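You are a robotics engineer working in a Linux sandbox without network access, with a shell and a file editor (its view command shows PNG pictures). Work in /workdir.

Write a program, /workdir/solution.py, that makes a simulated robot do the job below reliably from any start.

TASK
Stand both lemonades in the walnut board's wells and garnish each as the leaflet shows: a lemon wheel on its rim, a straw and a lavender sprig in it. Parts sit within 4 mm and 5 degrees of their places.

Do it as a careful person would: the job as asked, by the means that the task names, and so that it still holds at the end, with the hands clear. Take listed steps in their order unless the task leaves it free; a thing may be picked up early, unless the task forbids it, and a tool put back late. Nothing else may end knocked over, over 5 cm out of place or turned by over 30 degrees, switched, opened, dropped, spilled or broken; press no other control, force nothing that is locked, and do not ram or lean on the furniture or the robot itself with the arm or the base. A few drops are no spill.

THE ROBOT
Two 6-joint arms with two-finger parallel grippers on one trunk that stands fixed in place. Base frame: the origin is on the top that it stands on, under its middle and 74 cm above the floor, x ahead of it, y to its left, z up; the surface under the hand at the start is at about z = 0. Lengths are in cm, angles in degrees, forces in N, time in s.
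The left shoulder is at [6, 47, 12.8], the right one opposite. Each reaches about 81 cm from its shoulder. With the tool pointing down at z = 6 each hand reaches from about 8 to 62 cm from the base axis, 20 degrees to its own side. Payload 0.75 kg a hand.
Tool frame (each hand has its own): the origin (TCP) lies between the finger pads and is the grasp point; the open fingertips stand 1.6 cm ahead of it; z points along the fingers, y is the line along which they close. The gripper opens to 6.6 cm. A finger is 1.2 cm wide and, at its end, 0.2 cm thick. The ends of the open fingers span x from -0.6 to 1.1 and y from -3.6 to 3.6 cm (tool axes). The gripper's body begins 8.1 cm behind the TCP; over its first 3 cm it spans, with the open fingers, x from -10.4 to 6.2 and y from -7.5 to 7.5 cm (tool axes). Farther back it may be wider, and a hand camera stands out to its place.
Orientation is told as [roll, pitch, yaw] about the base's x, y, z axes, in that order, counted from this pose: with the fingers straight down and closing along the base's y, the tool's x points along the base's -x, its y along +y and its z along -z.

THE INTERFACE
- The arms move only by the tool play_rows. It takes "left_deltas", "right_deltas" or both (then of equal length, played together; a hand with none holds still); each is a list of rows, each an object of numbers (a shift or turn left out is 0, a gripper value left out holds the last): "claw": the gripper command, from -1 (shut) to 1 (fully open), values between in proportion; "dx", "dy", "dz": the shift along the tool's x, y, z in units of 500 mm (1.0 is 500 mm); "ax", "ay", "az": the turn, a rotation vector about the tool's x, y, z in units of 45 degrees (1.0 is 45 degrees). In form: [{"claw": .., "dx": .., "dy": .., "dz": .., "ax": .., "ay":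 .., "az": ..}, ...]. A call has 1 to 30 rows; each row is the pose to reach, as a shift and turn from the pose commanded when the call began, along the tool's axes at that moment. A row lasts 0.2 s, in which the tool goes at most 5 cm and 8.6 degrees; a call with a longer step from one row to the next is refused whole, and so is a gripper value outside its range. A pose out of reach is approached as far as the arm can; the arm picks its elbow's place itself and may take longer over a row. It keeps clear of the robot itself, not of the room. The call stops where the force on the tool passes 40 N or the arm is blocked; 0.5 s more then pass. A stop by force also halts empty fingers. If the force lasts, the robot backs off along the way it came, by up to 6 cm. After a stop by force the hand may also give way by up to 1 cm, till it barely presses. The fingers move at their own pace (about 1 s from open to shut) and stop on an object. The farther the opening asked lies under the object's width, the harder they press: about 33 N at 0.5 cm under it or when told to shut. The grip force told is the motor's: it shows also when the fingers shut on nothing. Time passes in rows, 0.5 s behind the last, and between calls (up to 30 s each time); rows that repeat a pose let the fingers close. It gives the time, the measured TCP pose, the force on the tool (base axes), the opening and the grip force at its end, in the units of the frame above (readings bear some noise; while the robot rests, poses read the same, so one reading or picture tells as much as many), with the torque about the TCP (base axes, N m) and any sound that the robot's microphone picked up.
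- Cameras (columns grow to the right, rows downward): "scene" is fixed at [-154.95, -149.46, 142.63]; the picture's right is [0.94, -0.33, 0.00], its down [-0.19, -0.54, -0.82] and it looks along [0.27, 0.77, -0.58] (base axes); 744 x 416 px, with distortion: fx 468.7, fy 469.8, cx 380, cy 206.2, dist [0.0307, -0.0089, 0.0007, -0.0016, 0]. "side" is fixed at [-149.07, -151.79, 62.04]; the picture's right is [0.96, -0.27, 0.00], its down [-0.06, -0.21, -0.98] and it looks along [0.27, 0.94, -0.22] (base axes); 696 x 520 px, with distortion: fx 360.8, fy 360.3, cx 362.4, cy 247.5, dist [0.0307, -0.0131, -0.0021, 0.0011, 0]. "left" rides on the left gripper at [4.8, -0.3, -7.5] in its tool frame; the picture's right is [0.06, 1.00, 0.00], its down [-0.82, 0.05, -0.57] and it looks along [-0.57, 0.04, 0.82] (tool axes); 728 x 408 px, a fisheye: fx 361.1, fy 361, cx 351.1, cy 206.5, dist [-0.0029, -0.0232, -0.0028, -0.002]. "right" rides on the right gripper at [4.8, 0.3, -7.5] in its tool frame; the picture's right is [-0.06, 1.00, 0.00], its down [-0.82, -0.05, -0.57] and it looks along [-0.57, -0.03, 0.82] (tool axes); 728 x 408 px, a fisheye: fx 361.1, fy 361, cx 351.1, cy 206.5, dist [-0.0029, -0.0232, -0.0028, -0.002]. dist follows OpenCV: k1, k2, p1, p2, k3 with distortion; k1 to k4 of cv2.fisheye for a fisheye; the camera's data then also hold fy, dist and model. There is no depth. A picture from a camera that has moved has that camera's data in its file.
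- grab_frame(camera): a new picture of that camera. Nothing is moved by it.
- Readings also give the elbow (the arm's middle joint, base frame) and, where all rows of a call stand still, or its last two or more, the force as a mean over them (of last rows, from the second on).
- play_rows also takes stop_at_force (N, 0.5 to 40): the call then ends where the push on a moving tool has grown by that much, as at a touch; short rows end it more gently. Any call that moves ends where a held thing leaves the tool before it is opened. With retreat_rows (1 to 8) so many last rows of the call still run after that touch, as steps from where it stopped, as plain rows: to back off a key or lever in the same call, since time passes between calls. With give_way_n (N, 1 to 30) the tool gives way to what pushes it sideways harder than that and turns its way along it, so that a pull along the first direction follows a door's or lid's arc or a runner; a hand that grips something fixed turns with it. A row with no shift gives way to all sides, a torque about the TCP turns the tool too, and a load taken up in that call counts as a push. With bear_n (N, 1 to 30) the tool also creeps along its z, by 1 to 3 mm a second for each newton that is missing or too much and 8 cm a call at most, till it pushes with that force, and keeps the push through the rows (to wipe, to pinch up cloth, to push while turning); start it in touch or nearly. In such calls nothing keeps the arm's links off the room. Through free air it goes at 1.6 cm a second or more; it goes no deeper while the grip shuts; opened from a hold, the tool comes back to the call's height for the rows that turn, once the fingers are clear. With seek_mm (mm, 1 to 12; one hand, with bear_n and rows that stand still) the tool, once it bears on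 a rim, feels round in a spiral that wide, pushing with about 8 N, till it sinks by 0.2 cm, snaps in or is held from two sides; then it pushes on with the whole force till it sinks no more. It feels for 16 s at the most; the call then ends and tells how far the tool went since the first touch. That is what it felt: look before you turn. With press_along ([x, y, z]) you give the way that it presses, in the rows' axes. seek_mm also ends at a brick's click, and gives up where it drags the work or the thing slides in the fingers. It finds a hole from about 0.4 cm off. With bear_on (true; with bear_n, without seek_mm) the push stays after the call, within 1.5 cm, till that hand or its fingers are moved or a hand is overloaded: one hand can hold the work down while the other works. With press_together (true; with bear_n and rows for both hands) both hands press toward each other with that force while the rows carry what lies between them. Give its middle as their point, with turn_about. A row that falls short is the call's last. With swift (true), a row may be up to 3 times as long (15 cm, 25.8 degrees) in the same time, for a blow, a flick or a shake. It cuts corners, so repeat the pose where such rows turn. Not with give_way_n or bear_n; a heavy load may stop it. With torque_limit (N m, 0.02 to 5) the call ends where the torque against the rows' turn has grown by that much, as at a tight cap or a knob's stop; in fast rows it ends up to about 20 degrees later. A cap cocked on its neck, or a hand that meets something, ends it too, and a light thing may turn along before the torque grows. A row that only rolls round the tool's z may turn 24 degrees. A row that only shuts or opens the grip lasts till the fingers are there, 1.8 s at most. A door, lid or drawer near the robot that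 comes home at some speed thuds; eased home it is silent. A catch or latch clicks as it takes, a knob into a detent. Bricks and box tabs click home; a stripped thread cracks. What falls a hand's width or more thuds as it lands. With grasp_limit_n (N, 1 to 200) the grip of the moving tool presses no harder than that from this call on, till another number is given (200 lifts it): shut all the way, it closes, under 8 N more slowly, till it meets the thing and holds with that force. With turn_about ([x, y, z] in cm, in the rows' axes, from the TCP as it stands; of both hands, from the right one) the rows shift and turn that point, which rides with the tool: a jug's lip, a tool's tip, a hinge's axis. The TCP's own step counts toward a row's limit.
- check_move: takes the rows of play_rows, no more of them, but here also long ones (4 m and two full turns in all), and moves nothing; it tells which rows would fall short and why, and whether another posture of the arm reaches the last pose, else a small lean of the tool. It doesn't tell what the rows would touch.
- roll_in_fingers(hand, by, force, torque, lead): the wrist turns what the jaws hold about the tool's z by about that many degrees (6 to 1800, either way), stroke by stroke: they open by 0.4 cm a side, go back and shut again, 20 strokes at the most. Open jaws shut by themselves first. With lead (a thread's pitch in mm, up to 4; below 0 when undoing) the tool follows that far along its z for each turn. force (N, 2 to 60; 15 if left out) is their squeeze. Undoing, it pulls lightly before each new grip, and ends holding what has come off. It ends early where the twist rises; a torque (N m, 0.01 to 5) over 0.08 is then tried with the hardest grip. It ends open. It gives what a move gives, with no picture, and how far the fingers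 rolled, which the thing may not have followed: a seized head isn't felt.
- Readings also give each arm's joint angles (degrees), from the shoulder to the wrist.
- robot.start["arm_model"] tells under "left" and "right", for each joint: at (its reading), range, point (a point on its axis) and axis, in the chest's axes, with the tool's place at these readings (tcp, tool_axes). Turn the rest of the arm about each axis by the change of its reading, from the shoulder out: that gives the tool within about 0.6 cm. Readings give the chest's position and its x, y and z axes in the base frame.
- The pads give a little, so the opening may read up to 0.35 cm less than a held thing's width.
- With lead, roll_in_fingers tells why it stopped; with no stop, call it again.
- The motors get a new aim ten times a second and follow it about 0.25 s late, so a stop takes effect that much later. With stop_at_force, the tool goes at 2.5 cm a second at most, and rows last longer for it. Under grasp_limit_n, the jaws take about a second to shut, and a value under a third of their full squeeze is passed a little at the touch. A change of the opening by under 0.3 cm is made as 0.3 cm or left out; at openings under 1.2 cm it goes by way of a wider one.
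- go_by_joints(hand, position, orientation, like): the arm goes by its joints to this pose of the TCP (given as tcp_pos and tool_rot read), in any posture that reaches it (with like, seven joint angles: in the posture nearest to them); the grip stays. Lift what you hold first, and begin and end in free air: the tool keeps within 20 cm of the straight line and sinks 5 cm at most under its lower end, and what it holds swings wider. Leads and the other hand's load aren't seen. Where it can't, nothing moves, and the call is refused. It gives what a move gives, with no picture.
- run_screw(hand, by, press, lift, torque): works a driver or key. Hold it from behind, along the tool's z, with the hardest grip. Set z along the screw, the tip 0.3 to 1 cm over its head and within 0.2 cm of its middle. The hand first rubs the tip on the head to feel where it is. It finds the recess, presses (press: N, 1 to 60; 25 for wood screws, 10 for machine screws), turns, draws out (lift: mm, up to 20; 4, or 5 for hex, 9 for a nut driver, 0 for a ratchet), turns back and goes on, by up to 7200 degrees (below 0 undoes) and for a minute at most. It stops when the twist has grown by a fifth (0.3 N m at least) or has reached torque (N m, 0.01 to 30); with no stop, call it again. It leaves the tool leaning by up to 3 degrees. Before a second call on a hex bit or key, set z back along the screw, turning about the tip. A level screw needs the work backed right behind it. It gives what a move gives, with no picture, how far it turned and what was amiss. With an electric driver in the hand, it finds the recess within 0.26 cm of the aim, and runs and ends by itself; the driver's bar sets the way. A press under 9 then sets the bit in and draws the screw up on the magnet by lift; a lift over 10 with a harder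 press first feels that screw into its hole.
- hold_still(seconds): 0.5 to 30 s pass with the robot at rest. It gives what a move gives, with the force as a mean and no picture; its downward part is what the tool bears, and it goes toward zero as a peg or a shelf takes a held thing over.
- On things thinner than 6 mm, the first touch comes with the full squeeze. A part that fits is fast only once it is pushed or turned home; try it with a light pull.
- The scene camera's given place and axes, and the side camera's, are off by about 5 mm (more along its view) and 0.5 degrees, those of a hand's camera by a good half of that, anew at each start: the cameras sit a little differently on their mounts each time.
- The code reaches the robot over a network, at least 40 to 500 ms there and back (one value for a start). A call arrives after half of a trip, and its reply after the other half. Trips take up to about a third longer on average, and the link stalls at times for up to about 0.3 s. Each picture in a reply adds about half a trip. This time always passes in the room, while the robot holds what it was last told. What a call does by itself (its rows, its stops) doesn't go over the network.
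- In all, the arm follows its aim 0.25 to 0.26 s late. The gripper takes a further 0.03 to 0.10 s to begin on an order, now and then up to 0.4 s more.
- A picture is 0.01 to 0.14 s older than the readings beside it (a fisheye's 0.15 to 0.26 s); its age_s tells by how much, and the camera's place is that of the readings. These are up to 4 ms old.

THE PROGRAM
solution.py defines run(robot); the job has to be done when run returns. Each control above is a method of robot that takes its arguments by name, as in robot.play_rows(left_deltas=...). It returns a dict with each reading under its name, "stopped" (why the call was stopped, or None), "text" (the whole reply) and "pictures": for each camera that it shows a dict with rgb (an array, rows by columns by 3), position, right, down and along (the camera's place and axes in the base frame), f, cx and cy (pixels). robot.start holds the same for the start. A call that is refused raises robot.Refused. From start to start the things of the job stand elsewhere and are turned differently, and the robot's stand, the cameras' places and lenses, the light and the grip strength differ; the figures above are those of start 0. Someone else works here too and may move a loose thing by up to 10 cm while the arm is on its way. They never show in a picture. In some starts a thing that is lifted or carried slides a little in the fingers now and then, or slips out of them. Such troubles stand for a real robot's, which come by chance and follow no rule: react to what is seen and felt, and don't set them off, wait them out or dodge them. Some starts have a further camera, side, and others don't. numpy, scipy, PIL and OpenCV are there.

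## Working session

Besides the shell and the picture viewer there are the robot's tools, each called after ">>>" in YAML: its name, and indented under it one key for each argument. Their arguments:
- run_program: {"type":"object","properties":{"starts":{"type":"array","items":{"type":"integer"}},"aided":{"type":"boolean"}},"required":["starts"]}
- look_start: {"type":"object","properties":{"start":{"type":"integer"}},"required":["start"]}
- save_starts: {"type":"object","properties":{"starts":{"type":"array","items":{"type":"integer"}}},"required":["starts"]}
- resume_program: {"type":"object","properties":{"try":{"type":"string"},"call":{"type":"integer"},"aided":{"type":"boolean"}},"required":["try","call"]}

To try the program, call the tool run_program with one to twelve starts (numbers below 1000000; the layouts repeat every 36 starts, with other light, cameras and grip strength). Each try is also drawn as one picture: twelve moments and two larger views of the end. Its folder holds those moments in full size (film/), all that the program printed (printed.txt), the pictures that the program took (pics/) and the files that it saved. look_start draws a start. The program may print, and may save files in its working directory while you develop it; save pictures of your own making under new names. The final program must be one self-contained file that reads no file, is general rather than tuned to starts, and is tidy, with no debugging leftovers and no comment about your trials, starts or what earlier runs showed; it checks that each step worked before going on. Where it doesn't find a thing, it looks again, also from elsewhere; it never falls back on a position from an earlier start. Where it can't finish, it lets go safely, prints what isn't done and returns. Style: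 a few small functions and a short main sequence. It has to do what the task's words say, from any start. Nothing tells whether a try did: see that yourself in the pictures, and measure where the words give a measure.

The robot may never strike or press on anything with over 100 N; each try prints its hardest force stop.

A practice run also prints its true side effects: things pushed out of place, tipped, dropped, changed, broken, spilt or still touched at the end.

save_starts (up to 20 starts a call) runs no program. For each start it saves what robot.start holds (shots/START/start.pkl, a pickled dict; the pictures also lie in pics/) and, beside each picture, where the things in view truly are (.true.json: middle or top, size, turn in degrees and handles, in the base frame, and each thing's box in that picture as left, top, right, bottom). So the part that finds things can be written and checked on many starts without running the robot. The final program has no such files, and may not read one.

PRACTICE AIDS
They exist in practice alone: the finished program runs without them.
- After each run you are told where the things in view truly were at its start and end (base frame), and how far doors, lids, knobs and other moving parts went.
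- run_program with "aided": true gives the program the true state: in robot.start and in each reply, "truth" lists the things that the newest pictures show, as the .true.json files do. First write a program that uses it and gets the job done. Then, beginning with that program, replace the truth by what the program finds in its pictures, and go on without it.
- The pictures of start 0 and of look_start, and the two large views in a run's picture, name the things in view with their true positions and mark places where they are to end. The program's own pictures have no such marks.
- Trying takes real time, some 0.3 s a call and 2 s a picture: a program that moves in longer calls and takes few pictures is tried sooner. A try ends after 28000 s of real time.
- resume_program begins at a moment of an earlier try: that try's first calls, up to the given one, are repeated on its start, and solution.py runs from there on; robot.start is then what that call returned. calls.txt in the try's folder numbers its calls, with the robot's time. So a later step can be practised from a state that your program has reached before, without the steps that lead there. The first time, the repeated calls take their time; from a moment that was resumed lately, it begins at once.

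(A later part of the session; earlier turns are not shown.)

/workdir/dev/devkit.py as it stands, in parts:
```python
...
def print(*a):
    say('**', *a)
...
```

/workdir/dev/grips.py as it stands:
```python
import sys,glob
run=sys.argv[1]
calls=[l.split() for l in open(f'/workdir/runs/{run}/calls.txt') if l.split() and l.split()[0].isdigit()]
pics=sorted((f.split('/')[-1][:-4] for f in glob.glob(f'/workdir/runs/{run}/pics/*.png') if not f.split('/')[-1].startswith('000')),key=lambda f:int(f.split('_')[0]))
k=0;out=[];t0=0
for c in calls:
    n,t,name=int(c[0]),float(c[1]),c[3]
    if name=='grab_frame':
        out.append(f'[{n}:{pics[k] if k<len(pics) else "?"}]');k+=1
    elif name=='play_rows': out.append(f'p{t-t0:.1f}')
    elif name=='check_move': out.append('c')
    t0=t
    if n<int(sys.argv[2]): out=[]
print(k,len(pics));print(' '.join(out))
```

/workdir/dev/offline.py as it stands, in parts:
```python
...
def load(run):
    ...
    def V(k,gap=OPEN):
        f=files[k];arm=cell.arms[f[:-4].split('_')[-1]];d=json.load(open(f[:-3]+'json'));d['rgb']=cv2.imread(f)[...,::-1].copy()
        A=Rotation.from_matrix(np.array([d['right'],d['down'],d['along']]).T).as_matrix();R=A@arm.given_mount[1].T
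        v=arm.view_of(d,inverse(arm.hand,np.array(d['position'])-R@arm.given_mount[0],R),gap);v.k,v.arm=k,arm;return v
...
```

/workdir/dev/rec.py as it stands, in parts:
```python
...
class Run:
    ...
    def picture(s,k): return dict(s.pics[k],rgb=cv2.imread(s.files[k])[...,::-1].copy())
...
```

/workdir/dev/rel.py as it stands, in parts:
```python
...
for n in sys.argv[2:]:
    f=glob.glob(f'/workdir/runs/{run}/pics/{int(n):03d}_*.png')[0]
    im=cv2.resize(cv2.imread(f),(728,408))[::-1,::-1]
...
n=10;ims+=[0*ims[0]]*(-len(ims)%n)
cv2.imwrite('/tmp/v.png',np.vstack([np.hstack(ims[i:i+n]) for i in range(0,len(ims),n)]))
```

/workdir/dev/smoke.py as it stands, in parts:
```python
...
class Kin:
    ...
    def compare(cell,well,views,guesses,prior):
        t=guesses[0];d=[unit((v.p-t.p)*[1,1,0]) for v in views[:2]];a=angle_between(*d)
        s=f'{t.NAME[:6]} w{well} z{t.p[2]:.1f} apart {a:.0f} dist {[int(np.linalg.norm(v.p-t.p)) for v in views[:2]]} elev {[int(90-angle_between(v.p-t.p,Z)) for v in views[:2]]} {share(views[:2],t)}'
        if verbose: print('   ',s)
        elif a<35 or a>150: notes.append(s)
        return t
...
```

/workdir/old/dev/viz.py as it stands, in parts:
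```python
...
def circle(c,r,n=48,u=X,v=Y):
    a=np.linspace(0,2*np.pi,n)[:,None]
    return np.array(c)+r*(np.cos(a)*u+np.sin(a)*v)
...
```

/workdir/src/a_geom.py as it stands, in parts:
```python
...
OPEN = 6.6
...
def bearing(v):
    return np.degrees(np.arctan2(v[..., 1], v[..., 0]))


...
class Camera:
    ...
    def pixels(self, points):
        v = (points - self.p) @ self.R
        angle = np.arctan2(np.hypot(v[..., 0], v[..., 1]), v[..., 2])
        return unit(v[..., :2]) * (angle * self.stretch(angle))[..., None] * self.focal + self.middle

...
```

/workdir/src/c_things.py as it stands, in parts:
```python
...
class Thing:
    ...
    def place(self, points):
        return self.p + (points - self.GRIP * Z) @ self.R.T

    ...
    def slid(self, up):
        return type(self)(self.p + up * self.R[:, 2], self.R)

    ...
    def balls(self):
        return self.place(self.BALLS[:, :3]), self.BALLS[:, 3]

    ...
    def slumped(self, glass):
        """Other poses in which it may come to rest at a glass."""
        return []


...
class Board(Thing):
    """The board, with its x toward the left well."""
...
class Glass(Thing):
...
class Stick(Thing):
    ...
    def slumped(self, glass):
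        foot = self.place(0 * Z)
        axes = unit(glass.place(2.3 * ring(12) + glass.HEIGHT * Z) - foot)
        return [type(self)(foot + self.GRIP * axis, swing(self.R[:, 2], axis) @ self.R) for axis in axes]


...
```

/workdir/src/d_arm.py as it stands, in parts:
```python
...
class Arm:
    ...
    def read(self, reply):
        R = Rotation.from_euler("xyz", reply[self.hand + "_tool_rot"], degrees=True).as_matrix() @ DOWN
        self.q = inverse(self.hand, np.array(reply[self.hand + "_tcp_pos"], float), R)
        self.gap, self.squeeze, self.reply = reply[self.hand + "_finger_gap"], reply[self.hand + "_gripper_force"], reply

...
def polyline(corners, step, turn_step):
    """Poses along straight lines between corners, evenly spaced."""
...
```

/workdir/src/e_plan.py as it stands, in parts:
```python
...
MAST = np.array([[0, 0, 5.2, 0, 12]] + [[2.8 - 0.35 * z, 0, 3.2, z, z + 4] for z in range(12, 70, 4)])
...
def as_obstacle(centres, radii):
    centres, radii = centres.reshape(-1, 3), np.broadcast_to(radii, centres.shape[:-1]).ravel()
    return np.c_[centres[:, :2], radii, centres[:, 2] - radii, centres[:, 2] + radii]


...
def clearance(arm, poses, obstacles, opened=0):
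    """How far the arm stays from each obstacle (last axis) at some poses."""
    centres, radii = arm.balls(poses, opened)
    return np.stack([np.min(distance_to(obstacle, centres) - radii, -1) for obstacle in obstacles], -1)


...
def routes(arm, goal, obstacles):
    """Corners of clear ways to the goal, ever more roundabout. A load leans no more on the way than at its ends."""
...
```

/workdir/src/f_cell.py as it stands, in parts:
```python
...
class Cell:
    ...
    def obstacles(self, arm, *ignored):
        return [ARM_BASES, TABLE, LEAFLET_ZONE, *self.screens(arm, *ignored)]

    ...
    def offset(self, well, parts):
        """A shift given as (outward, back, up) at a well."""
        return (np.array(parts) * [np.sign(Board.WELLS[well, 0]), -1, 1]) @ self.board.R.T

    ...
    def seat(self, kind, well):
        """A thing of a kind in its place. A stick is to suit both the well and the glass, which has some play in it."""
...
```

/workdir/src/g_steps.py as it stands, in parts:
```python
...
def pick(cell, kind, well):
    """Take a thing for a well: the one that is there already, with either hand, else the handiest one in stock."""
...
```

View /tmp/v1.png

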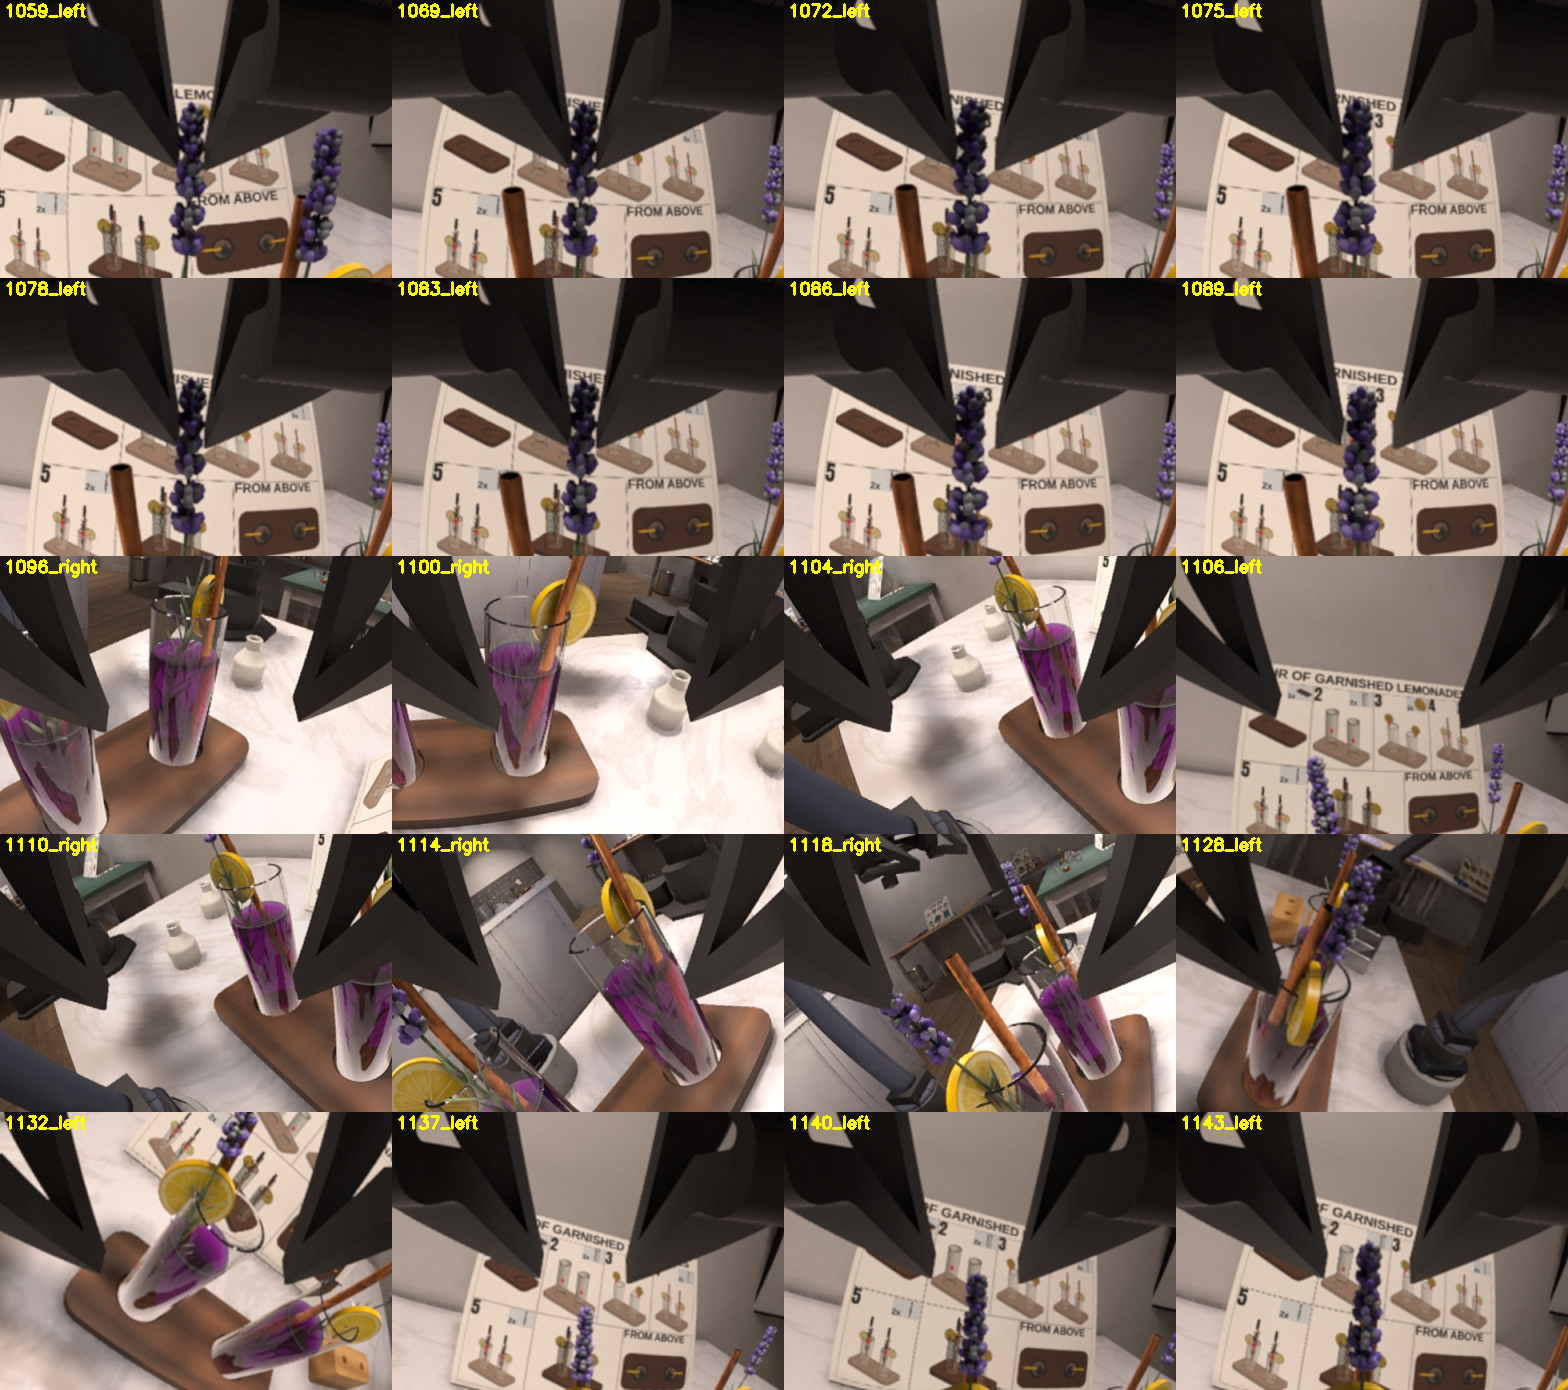

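View /tmp/v2.png

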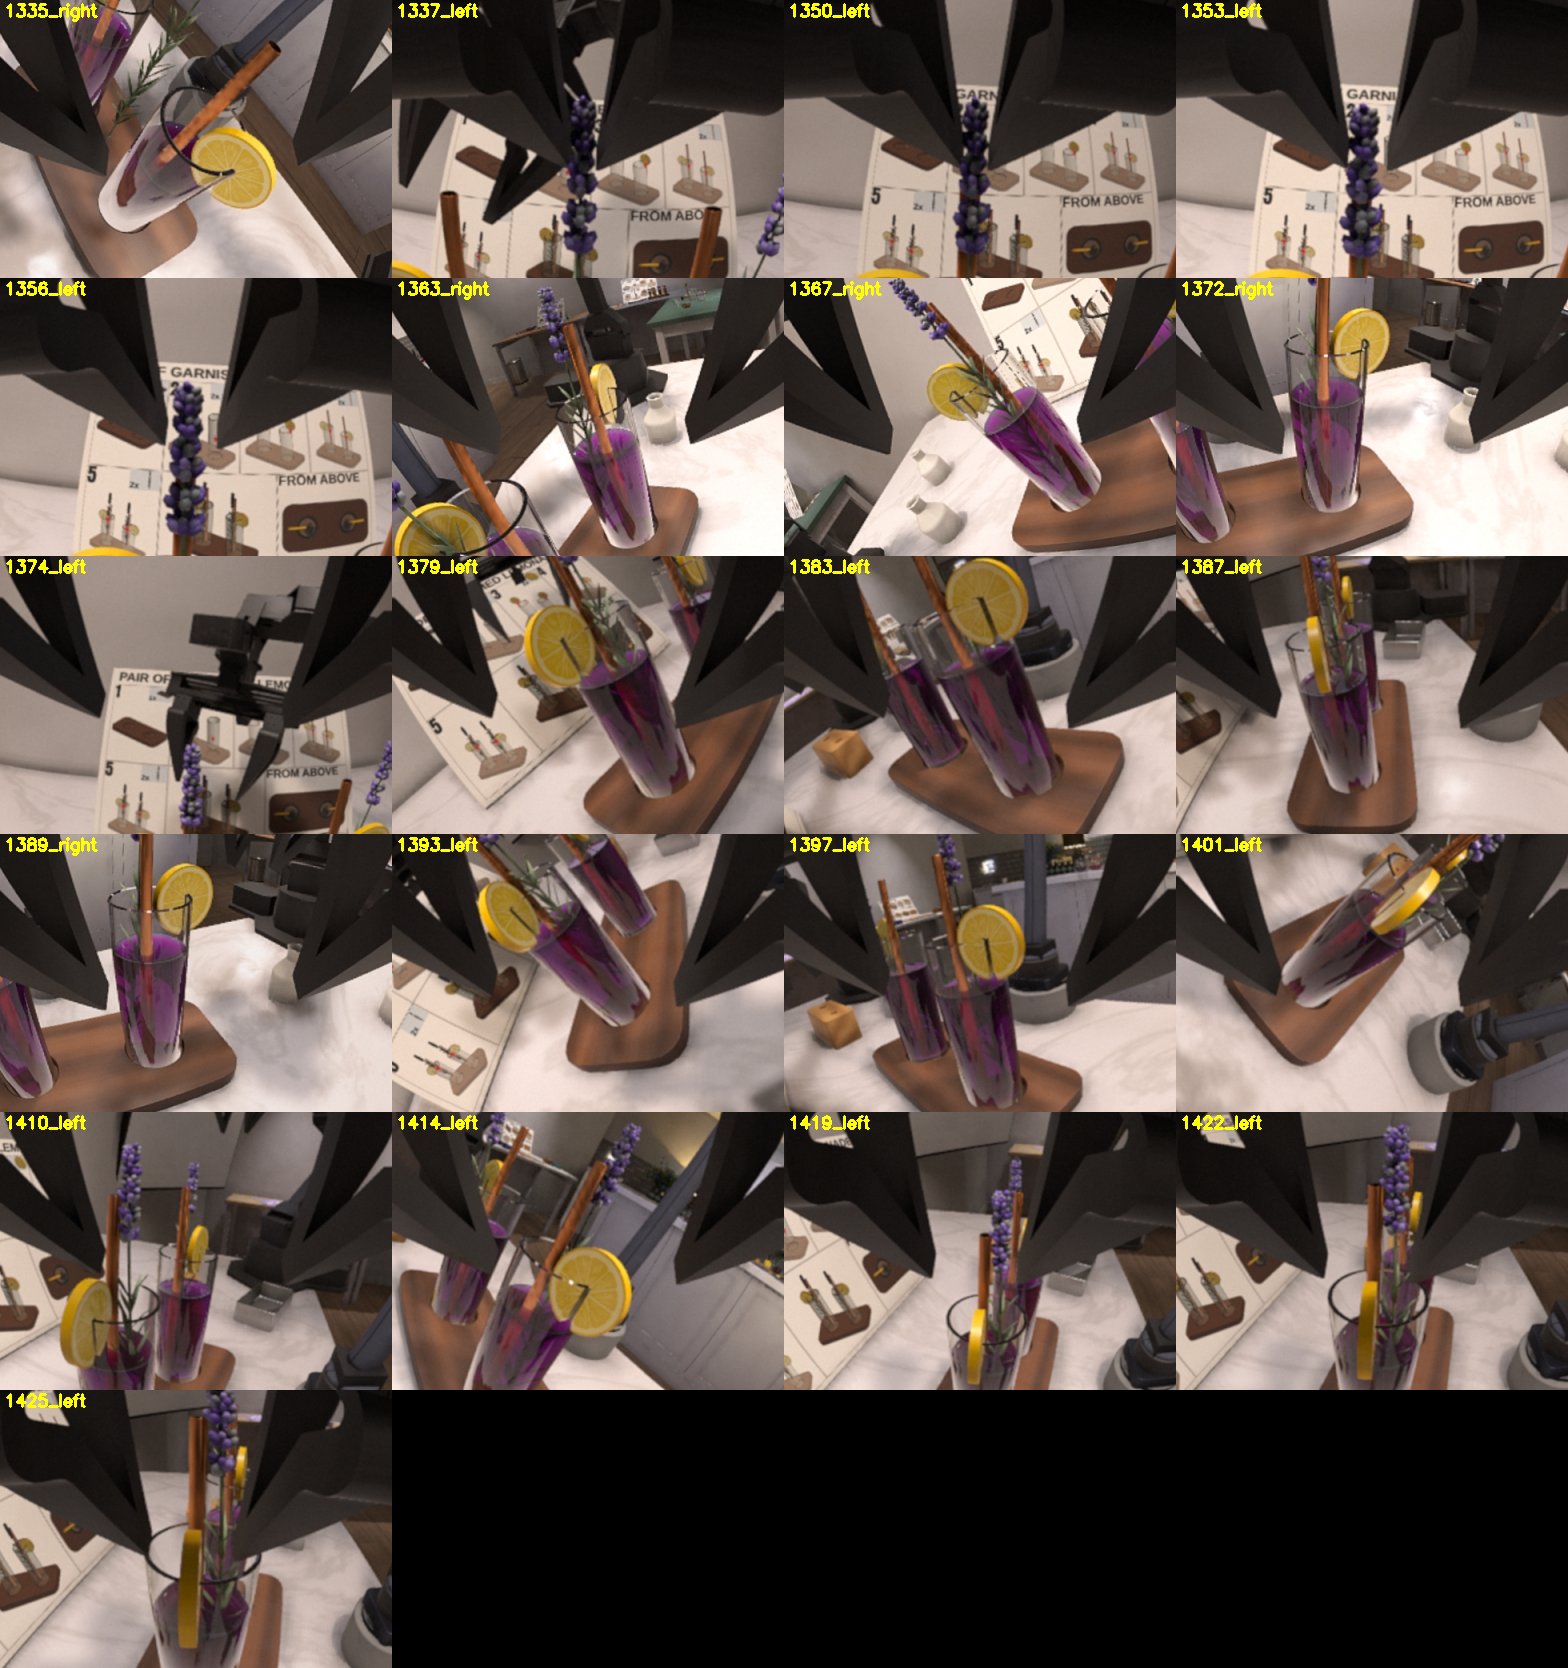

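```bash
cd /workdir; cat > dev/pick.py <<'E'
"""usage: pick.py RUN n n n ... -> sheet of the given pictures"""
import cv2,numpy as np,glob,sys
run=sys.argv[1];ims=[]
for n in sys.argv[2:]:
    f=glob.glob(f'/workdir/runs/{run}/pics/{int(n):03d}_*.png')[0]
    im=cv2.resize(cv2.imread(f),(728,408))[::-1,::-1].copy()
    im=cv2.resize(im[20:,130:620],None,fx=0.7,fy=0.7,interpolation=cv2.INTER_AREA)
    cv2.putText(im,f.split('/')[-1][:-4],(4,16),0,0.55,(0,255,255),2); ims.append(im)
n=4;ims+=[0*ims[0]]*(-len(ims)%n)
cv2.imwrite('/tmp/v.png',np.vstack([np.hstack(ims[i:i+n]) for i in range(0,len(ims),n)]))
E
python3 dev/pick.py 114_start88 947 991 998 1002 1007 1026 1032 1039 1045 1051 1057 1034; cat dev/lib.py; cat src/b_view.py
```

```text
import glob,pickle,sys,time,os,json
for f in sorted(glob.glob('/workdir/src/[a-z]_*.py')): exec(compile(open(f).read(),f,'exec'))
np.set_printoptions(precision=2,suppress=True,linewidth=200)
class Fake:
    def __init__(s,start): s.start=start
KEY={'walnut': 'board', 'slim': 'glass', 'slit': 'wheel', 'copper': 'straw', 'cut': 'sprig', 'white': 'vase', 'bamboo': 'holder', 'steel': 'dish'}


# ---------------------------------------------------------------- pictures

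# A finger in tool axes, y counted from its pad: the edges that the hand's camera sees, and its hull.
FINGER_EDGES = np.array([[1.71, 2.17, -2.78], [0.86, 0.03, 1.70], [-0.13, -0.01, 1.58], [-2.42, 0.64, -4.70]])
FINGER_HULL = np.vstack([FINGER_EDGES, [[2.3, 2.7, -5.0], [2.15, 2.65, -3.5], [2.15, 0.6, -3.5], [1.8, 3.2, -6.5],
                                        [-2.9, 0.7, -6.2], [-2.0, 3.4, -7.0], [1.5, 0.6, -7.0]]])
# Hues as ranges of log(red / green) and of log(green / blue) in white light.
HUES = {"walnut": (0.12, 0.55, 0.05, 0.5), "lemon": (-0.1, 0.25, 0.55, 3.0), "copper": (0.32, 0.9, 0.3, 1.3),
        "drink": (0.18, 1.0, -1.0, -0.15), "bloom": (-0.05, 0.32, -1.0, -0.15), "leaf": (-0.6, -0.03, 0.08, 0.9)}


def finger_points(points, gap):
    """Points of both fingers at an opening."""
    return ((points + Y * gap / 2) * np.array([[[1, 1, 1]], [[1, -1, 1]]])).reshape(-1, 3)


def sample(image, pixels):
    return map_coordinates(image, [pixels[..., 1], pixels[..., 0]], order=1, mode="nearest")


class View(Camera):
    """A hand camera's picture with its colour maps and the part of it that the fingers leave free."""
    lag = np.zeros(6)  # how far the thing to be measured was off its present pose when the picture was taken

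    def __init__(self, picture, tool, mount, gap):
        super().__init__(picture, *mount)
        hidden = np.zeros(self.size[::-1], np.uint8)
        for hull in finger_points(FINGER_HULL, gap).reshape(2, -1, 3):
            pixels = self.pixels(np.linspace(hull[:, None], hull[None], 5).reshape(-1, 3))
            cv2.fillConvexPoly(hidden, cv2.convexHull(pixels.astype(np.int32)), 1)
        self.free = 1 - cv2.dilate(hidden, np.ones((7, 7)))
        self.tool, self.gap, self.p, self.R = tool, gap, tool[0] + tool[1] @ mount[0], tool[1] @ mount[1]
        rgb = picture["rgb"].astype(np.float32) + 6
        grey = (rgb.min(2) > 80) & (rgb.max(2) < np.minimum(255, 1.35 * rgb.min(2)))
        if grey.sum() > 500:
            rgb /= np.median(rgb[grey] / rgb[grey].mean(1, keepdims=True), 0)
        red, green, blue = np.log(cv2.GaussianBlur(rgb, (0, 0), 0.7)).transpose(2, 0, 1)
        self.maps = {"light": np.log(rgb.mean(2)), "blue": rgb[..., 2] / 255, "red": red - green, "yellow": green - blue}

    def at(self, name, pixels):
        if name in self.maps:
            return sample(self.maps[name], pixels)
        red, yellow = self.at("red", pixels), self.at("yellow", pixels)
        if name == "warm":
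            return red + yellow
        limits = HUES[name]
        inside = np.min([red - limits[0], limits[1] - red, yellow - limits[2], limits[3] - yellow], 0)
        return np.clip(0.5 + inside / 0.1, 0, 1)

    def shows(self, pixels):
        return self.holds(pixels) & (sample(self.free, pixels) > 0)

    def moved(self, change):
        """This view with the camera shifted and turned about the TCP."""
        other, D, (p, R) = copy(self), turn(change[3:]), self.tool
        other.tool, other.p, other.R = (p + change[:3], D @ R), p + change[:3] + D @ (self.p - p), D @ self.R
        return other


def probe(view, thing, curve, steps):
    """Look across one curve of a thing's outline.

    Gives, for its points in view: where they are, how their pixels move across the curve with them,
    the curve's normals in the picture, and how much each step along these looks like the edge.
    """
    points, along, outward, response = curve
    points = thing.place(points)
    shown = view.shows(view.pixels(points))
    points, along, outward = points[shown], along[shown] @ thing.R.T, outward[shown] @ thing.R.T
    pixels = view.pixels(points)
    slopes = (view.pixels(points[:, None] + 0.01 * np.eye(3)) - pixels[:, None]) / 0.01
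    normals = unit(np.einsum("ni,nij->nj", along, slopes))[:, ::-1] * [1, -1]
    normals *= np.sign(np.einsum("ni,nij,nj->n", outward, slopes, normals))[:, None]
    slopes = dot(slopes, normals[:, None])

    def spots(offset):
        return pixels[:, None] + (steps + offset)[..., None] * normals[:, None]

    strength = response(lambda name, d=0: view.at(name, spots(d)), np.linalg.norm(slopes, axis=1, keepdims=True))
    return points, slopes, normals, np.maximum(strength, 0) * view.shows(spots(0))


def find_edges(view, thing, reach):
    """Seek a thing's outline in a picture, within reach of where it ought to be.

    Gives the outline's points in view, their slopes, how many pixels outward their edges lie
    (nan where there is none), and the number of each point's curve.
    """
    steps = np.linspace(-1, 1, 49) * max(2.5, reach * view.focal[0] / np.linalg.norm(thing.p - view.p))
    parts = [probe(view, thing, curve, steps) for curve in thing.outline(thing.local(view.p))]
    points, slopes, normals, strength = map(np.concatenate, zip(*parts))
    strength = gaussian_filter1d(strength, max(0.5, 0.4 / (steps[1] - steps[0])), axis=1)
    crests = np.sqrt(np.minimum(strength, 4)) * (strength > 1) * (strength == maximum_filter1d(strength, 3, axis=1))
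    crests[:, [0, -1]] = 0
    shifts = (np.linspace(0, 1, 9)[:, None, None] * ring(32)[:, :2]).reshape(-1, 2)
    index = np.rint((normals @ shifts.T + 1) * 24).astype(int)
    votes = np.take_along_axis(gaussian_filter1d(crests, 2.5, axis=1), index, 1).sum(0) * (1 - 0.3 * dot(shifts, shifts))
    crests *= np.exp(-((np.arange(49) - index[:, [np.argmax(votes)]]) / 14) ** 2)
    gaps = np.where(crests.max(1) > 0.05, steps[np.argmax(crests, 1)], np.nan)
    return points, slopes, gaps, np.repeat(range(len(parts)), [len(part[0]) for part in parts])


def spread(shift, angle):
    """How far something may be off its pose: along x, y and z, then about them."""
    return np.r_[np.broadcast_to(shift, 3), np.broadcast_to(angle, 3)] + 1e-4


FIXED, STRAY = spread(0, 0), spread(0.15, 0.25)  # a view to go by, and one from another posture


def measure(views, things, spreads, reaches=(0.8, 0.4, 0.15, 0.08)):
    """Shift and turn views and things, within their spreads, till the outlines lie on the pictures' edges.

    The result has the moved views and things, their covariance, and for each view and thing how many
    points of the outline are in view (shown) and how many lie on an edge (hits).
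    """
    n, spreads = len(views), np.concatenate(spreads)
    x = np.zeros(len(spreads))
    for reach in reaches:
        moved = [item.moved(change) for item, change in zip([*views, *things], x.reshape(-1, 6))]
        rows, notes = [], []
        for i, j in product(range(n), range(n, len(moved))):
            points, slopes, gaps, curves = find_edges(moved[i], moved[j].moved(moved[i].lag * (j == n)), reach)
            row = np.zeros((len(points), len(moved), 6))
            for k, centre, sign in ((i, moved[i].tool[0], -1), (j, moved[j].p, 1)):
                row[:, k] = sign * np.c_[slopes, np.radians(np.cross(points - centre, slopes))]
            pair, scale = i * len(things) + j - n, np.linalg.norm(slopes, axis=1)
            rows.append(row.reshape(len(points), len(x)))
            notes.append(np.c_[gaps, np.hypot(0.4, moved[j].FUZZ * scale), 0.2 * reach * scale, 10 * pair + curves])
        gaps, error, slack, curves = np.vstack(notes).T
        found, pairs = ~np.isnan(gaps), (curves // 10).astype(int)
        step, covariance, misses = solve(np.vstack(rows)[found], gaps[found], error[found], slack[found],
                                         curves[found], x, spreads)
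        x = x + step
    moved = [item.moved(change) for item, change in zip([*views, *things], x.reshape(-1, 6))]
    shown, hits = (np.bincount(chosen, minlength=n * len(things)).reshape(n, -1)
                   for chosen in (pairs, pairs[found][np.abs(misses) < 2 * error[found]]))
    return SimpleNamespace(views=moved[:n], things=moved[n:], covariance=covariance, shown=shown, hits=hits)


def quality(fit, thing=0, views=slice(None)):
    """About the share of a thing's outline that a measurement found in some of its views."""
    return fit.hits[views, thing].sum() / (fit.shown[views, thing].sum() + 30)


def solve(slopes, gaps, error, slack, curves, x, spreads):
    """One robust step of measure. Blur and glare may make each curve as a whole seem a little wider or thinner."""
    member = curves[:, None] == np.unique(curves)
    A, prior = np.c_[slopes, member], np.r_[spreads, np.full(member.shape[1], 0.5)] ** -2
    x, misses = np.pad(x, (0, member.shape[1])), np.zeros(len(gaps))
    trust = 1 / (error ** 2 * np.maximum(1, member @ member.sum(0) / 20))
    for _ in range(6):
        weight = trust / (1 + (misses / np.maximum(error, slack)) ** 2) ** 1.5
        covariance = np.linalg.inv(A.T * weight @ A + np.diag(prior))
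        step = covariance @ (A.T @ (weight * gaps) - prior * x)
        misses = gaps - A @ step
    return step[:len(spreads)], covariance[:len(spreads), :len(spreads)], misses


def grid(low, high, step):
    return np.stack(np.meshgrid(*(np.arange(a, b, step) for a, b in zip(low, high)), indexing="ij"), -1)


def peaks(score, cells, count, apart):
    """The best cells of a score, no two of them close together."""
    score, cells, best = score.ravel().copy(), cells.reshape(score.size, -1), []
    while len(best) < count and score.max() > 0:
        best.append(cells[np.argmax(score)])
        score[np.linalg.norm(cells[:, :2] - best[-1][:2], axis=1) < apart] = 0
    return best
```

View /tmp/v.png

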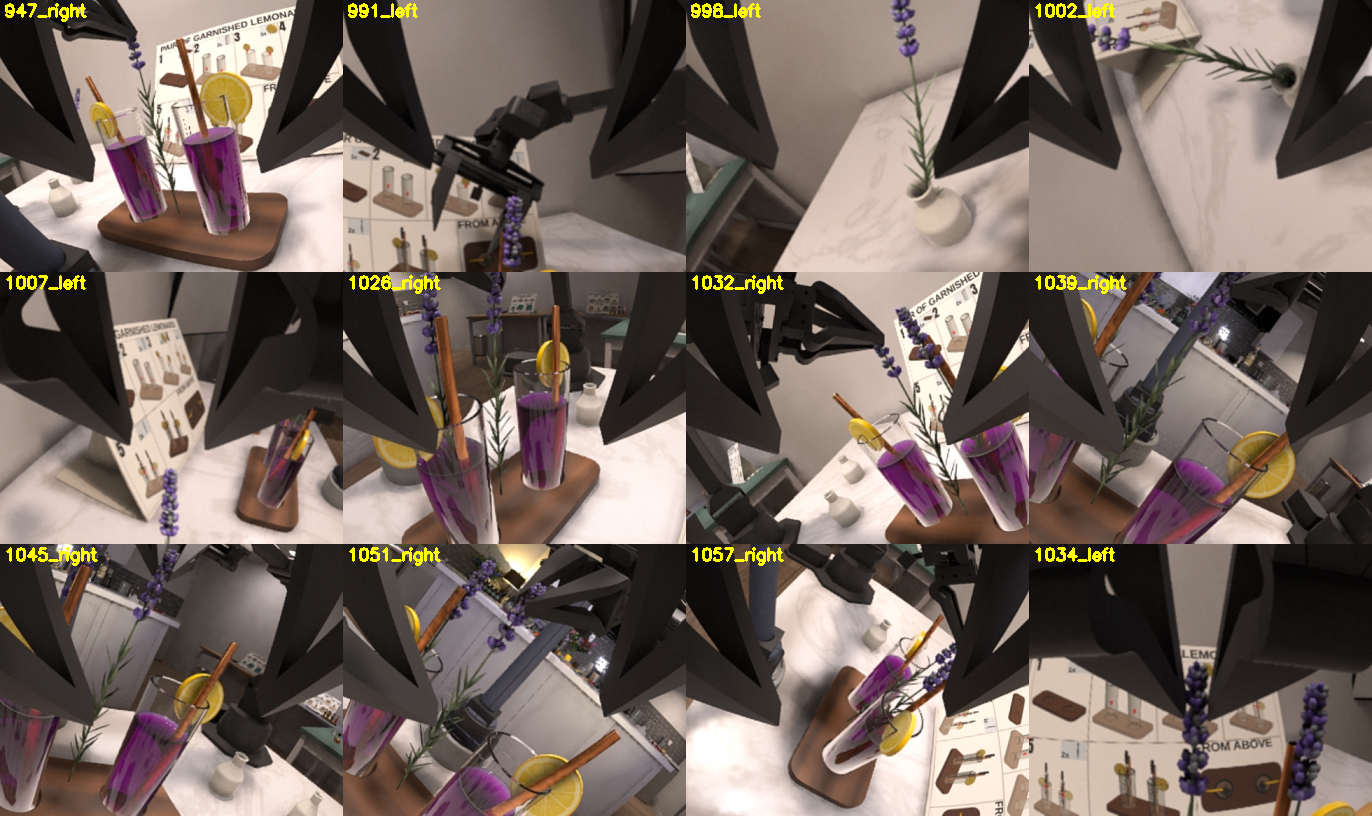

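```bash
cd /workdir; ls shots | tr '\n' ' '; ls runs/114_start88/pics | head; cat > dev/t_when.py <<'E'
exec(open('/workdir/dev/offline.py').read())
def seats(cell):
    for w in (0,1): cell.placed[Glass,w]=cell.seat(Glass,w); cell.verdicts[Glass,w]=True
def stick(cell,V,kind,w,ks):
    views=[V(k) for k in ks]; s=cell.seat(kind,w)
    t=compare(cell,w,views,[s]+s.slumped(cell.placed[Glass,w]),kind.LOOSE)
    M=np.array([cell.offset(w,X),cell.offset(w,Y),Z])
    return f'{kind.__name__}{w} {ks[0]}..{ks[-1]}: lean(out,back) {np.degrees(M[:2]@t.R[:,2])} foot {M@(t.place(0*Z)-cell.board.place(Board.WELLS[w]))} mid {M@(t.place(13*Z)-cell.board.place(Board.WELLS[w]))}'
E

```

```text
0 1 10 11 12 13 14 15 16 17 18 19 2 20 21 22 23 24 25 26 27 28 29 3 30 31 32 33 34 35 37 38 4 41 43 44 47 5 51 55 56 57 58 59 6 60 61 62 63 64 65 66 67 68 69 7 70 71 8 9 000_left.json
000_left.png
000_right.json
000_right.png
000_scene.json
000_scene.png
000_side.json
000_side.png
012_left.json
012_left.png
```

>>> save_starts:
  starts: [88,89,93]

```text
shots/88: start.pkl, pics/000_scene.true.json, pics/000_right.true.json, pics/000_left.true.json, pics/000_side.true.json
shots/89: start.pkl, pics/000_scene.true.json, pics/000_right.true.json, pics/000_left.true.json, pics/000_side.true.json
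shots/93: start.pkl, pics/000_scene.true.json, pics/000_right.true.json, pics/000_left.true.json, pics/000_side.true.json
```

```bash
cd /workdir; cat > /tmp/a.py <<'E'
exec(open('/workdir/dev/t_when.py').read())
cell,V=load('114_start88');seats(cell)
print(cell.board.p,bearing(cell.board.R[:,0]),[a.calibration for a in cell.arms.values()])
for w,ks in ((0,(665,670,674,676)),(0,(710,716,722,728,736,742)),(0,(763,768,772,774)),(0,(825,831,837,844,850,857)),(0,(921,928,934,940,947,954)),(1,(763,768,772,774,778,782,787)),(1,(879,883,887,889)),(1,(921,928,934,940,947,954)),(1,(980,984,989)),(0,(1277,1283,1289)),(0,(1363,1367,1372))):
    try: print(stick(cell,V,Straw,w,ks))
    except Trouble as e: print(ks,e)
for w,ks in ((0,(665,670,674,676)),(1,(763,768,772,774,778,782,787))):
    g=compare(cell,w,[V(k) for k in ks],[cell.seat(Glass,w)],Glass.LOOSE);print(g.place(0*Z)-cell.board.place(Board.WELLS[w]),np.degrees(g.R[:2,2]))
E
time python3 /tmp/a.py
```

```text
[18.76 -0.03 -0.  ] 82.43387343004397 [array([-1.74, -0.03, -0.03,  4.1 , -0.52,  0.29,  0.07,  0.35,  0.24,  0.05, -0.08, -0.  ]), array([ 0.23,  0.57, -0.3 , -0.35, -2.11, -3.08, -0.07, -0.35,  0.06, -0.13,  0.03, -0.01])]
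Straw0 665..676: lean(out,back) [-0.12 -0.11] foot [-0.69  0.78  2.07] mid [-0.72  0.76 15.07]
Straw0 710..742: lean(out,back) [ 0.34 -0.72] foot [-0.68  0.95  2.1 ] mid [-0.6   0.79 15.1 ]
Straw0 763..774: lean(out,back) [10.63 -5.44] foot [-0.49  1.91  2.08] mid [ 1.92  0.67 14.8 ]
Straw0 825..857: lean(out,back) [11.09 -5.11] foot [-0.63  1.78  1.78] mid [ 1.88  0.63 14.48]
Straw0 921..954: lean(out,back) [11.27 -5.03] foot [-0.56  1.9   1.82] mid [ 2.    0.75 14.51]
Straw1 763..787: lean(out,back) [ 0.86 -0.37] foot [-0.78  1.2   2.03] mid [-0.58  1.12 15.03]
Straw1 879..889: lean(out,back) [ 0.31 -0.08] foot [-0.65  0.72  2.04] mid [-0.58  0.7  15.04]
Straw1 921..954: lean(out,back) [ 0.07 -0.16] foot [-0.67  0.8   2.08] mid [-0.65  0.76 15.08]
Straw1 980..989: lean(out,back) [-0.18 -0.18] foot [-0.66  0.68  2.08] mid [-0.7   0.64 15.08]
Straw0 1277..1289: lean(out,back) [ 0.57 -0.03] foot [-0.48  0.61  2.15] mid [-0.35  0.61 15.15]
Straw0 1363..1372: lean(out,back) [-0.06 -0.13] foot [-0.46  0.6   2.12] mid [-0.47  0.57 15.12]
[ 0.   -0.22  0.95] [0.21 0.05]
[-0.02 -0.3   0.93] [0.12 0.19]
real	0m29.694s
user	0m38.036s
sys	0m0.339s
```

```bash
cd /workdir; cat > /tmp/a.py <<'E'
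exec(open('/workdir/dev/t_when.py').read())
cell,V=load('114_start88');seats(cell)
for w in (0,1): cell.placed[Wheel,w]=cell.seat(Wheel,w)
cell.placed[Straw,0]=cell.seat(Straw,0)
ob=[as_obstacle(*cell.placed[Straw,0].balls()),MAST]
for k in (710,712,716,722,728,736,742,744,755,763,768,772,774):
    v=V(k);a=v.arm;a.q=v.q;a.gap=OPEN if a.hand=='left' else 0.8
    print(k,a.hand,a.pose,clearance(a,a.pose,ob), a.q)
a=cell.arms['left'];a.q=V(742).q
r=cell.arms['right'];r.q=V(744).q
goal=np.array([19,38,33,-50,10,0.])
for i in range(4):
    c=next(routes(a,goal,cell.obstacles(a)));P=polyline([a.pose,*c],1,2);print(np.array(c),clearance(a,P,ob).min(0))
E
time python3 /tmp/a.py; python3 dev/grips.py 114_start88 700 | cut -c1-1200; python3 dev/pick.py 114_start88 742 744 755 738
```

```text
710 left [ 12.66  11.29  18.97 -90.4   26.44  32.95] [4. 4.] [100.14 -10.47 119.3  -47.86  59.16  35.08]
712 right [19.31 -0.52 22.16 70.42 39.84  0.04] [4. 4.] [75.09  0.22 99.65 -4.44 42.33 10.51]
716 left [  30.      0.43   17.24 -182.16   24.12   19.86] [4. 4.] [  53.49   33.31   57.61   26.77   89.24 -127.01]
722 left [ 24.8   11.07  18.41 -92.54   7.53 -42.75] [4. 4.] [ 48.94  24.82  74.46  30.7  107.56 -46.06]
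728 left [ 10.51   2.88  18.19  15.6   29.06 -51.87] [4. 4.] [101.9   -1.79 120.21 -75.97  40.61 151.04]
736 left [  27.68    5.36   14.11 -146.74   34.84   -2.29] [4. 4.] [  50.79   26.95   75.79   30.07   86.69 -103.77]
742 left [  30.7    -6.33   14.19 -203.55   12.15   26.41] [4. 4.] [  57.81   50.64   31.31   24.38   93.05 -142.21]
744 right [19.26 -0.48 22.2  70.42 39.99  0.09] [4. 4.] [75.17  0.18 99.69 -4.48 42.17 10.59]
755 right [18.87 -5.46 21.67 65.93 40.01 -0.32] [4. 4.] [ 75.65  -8.4  110.52 -10.42  40.68  19.2 ]
763 left [  27.41    7.59   19.01 -118.13   18.06  -31.14] [4. 4.] [ 52.23  34.15  54.48  24.71 113.93 -66.56]
768 left [ 10.22  -0.93  17.68 -33.75  28.    -5.51] [4.   3.23] [ 95.23  12.15  89.22 -28.06  61.54  66.53]
772 left [  15.     11.22   22.79 -134.65   23.26   46.25] [4. 4.] [ 85.26 -24.16 128.47 -33.06  30.34 -22.1 ]
774 right [ 16.72 -10.11  27.91  65.81  40.43  -0.45] [4. 4.] [ 77.94 -19.3  109.2  -10.56  52.76  19.52]
[[  30.7    -6.33   14.19 -203.55   12.15   26.41]
 [  29.81   10.88   21.45 -160.83   13.41   17.87]
 [  20.52   33.29   31.63  -70.4     8.05    5.06]
 [  19.     38.     33.    -50.     10.      0.  ]] [4. 4.]
[[  30.7    -6.33   14.19 -203.55   12.15   26.41]
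 [  28.11   15.11   23.25 -142.11   20.5    21.74]
 [  19.     38.     33.    -50.     10.      0.  ]
 [  19.     38.     33.    -50.     10.      0.  ]] [4. 4.]
[[  30.7    -6.33   14.19 -203.55   12.15   26.41]
 [  25.63   22.24   24.43 -131.69   21.02   11.02]
 [  19.     38.     33.    -50.     10.      0.  ]
 [  19.     38.     33.    -50.     10.      0.  ]] [4. 4.]
[[  30.7    -6.33   14.19 -203.55   12.15   26.41]
 [  28.41   16.42   21.78 -146.34   23.14    9.21]
 [  19.     38.     33.    -50.     10.      0.  ]
 [  19.     38.     33.    -50.     10.      0.  ]] [4. 4.]
665 665
p4.8 [702:763_left] c p4.2 p4.0 [707:768_left] c p5.8 [711:772_left] [713:774_right] c p5.0 [717:778_left] c p4.9 [721:782_left] c p4.8 p4.8 [726:787_left] c p3.2 c p4.4 p4.2 p1.9 c p4.8 [736:798_right] c p3.0 [740:802_right] p2.2 c p5.8 [745:807_right] p2.5 p1.4 [749:811_right] p2.0 [752:814_right] p2.0 p1.4 p2.8 p6.6 c p4.0 p1.8 c p3.6 [763:825_left] [765:827_right] c p5.0 [769:831_left] [771:833_right] c p5.8 [775:837_left] [777:840_right] c p4.4 [781:844_left] [783:846_right] c p3.2 [787:850_left] [789:852_right] c p5.4 p5.4 [794:857_left] [796:859_right] c p4.4 p4.4 p3.8 p2.4 p1.6 p6.0 p1.4 p2.6 p2.8 [808:871_right] p4.5 p3.2 p2.2 c p4.8 [815:879_left] c p5.8 [819:883_left] c p2.8 [823:887_left] [825:889_right] c p3.2 p1.7 c p3.0 [832:896_left] c p4.2 [836:900_left] p2.3 c p3.2 [841:905_left] p2.4 [844:908_left] p2.1 [847:911_left] p2.0 p2.8 p4.4 c p6.2 p2.0 c p3.4 [857:921_right] [859:923_left] c p5.4 [863:928_right] [865:930_left] c p5.0 [869:934_right] [871:936_left] c p3.6 [875:940_right] [877:942_left] c p4.4 p4.1 [882:947_right] [884:949_left] c p4.8 p4.6 [889:954_right] [891:956_left] c p6.0 p3.8 p2.4 p6.0 p1.4 p2.7 p2.8 [901:966_left] p1.9 [904:970_left] p2.6 [907:973_
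real	0m2.639s
user	0m2.685s
sys	0m0.105s
```

View /workdir/runs/114_start88/pics/755_right.png

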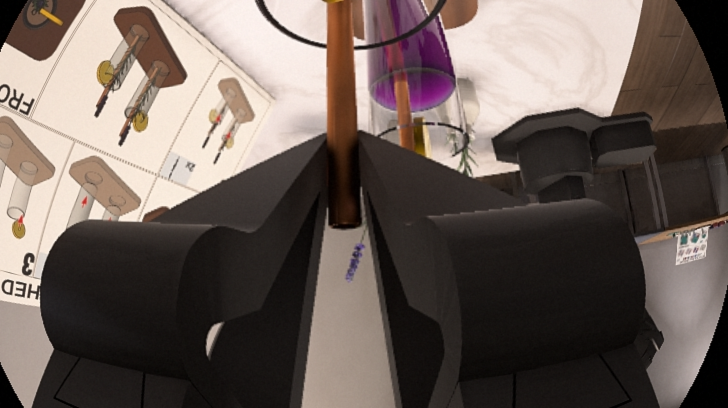

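```bash
cd /workdir; cat >> dev/t_when.py <<'E'
def overlay(V,ks,things,half=110,gaps={}):
    ims=[]
    for k in ks:
        v=V(k);im=cv2.resize(v.picture['rgb'][...,::-1].copy(),None,fx=2,fy=2)
        for t in things:
            for q in v.pixels(t.place(np.outer(np.arange(0,t.LENGTH+.1,1),Z))): cv2.circle(im,tuple(int(x) for x in 2*q+.5),2,(0,255,0),-1)
        c=(2*v.pixels(things[0].place(14*Z)[None])[0]).astype(int);im=cv2.copyMakeBorder(im,400,400,400,400,0);c=np.clip(c+400,2*half,np.array(im.shape[1::-1])-2*half)
        im=im[c[1]-2*half:c[1]+2*half,c[0]-2*half:c[0]+2*half][::-1,::-1];im=cv2.resize(im,(330,330),interpolation=cv2.INTER_AREA)
        cv2.putText(im,str(k),(4,16),0,0.55,(0,255,255),2);ims.append(im)
    n=4;ims+=[0*ims[0]]*(-len(ims)%n)
    cv2.imwrite('/tmp/v.png',np.vstack([np.hstack(ims[i:i+n]) for i in range(0,len(ims),n)]))
E
cat > /tmp/a.py <<'E'
exec(open('/workdir/dev/t_when.py').read())
cell,V=load('114_start88');seats(cell)
s=cell.seat(Straw,0).slid(0.1)
overlay(V,(710,712,716,722,736,738,742,744,755,763,772,774),[s])
E
time python3 /tmp/a.py
```

```text
real	0m1.352s
user	0m1.480s
sys	0m0.063s
```

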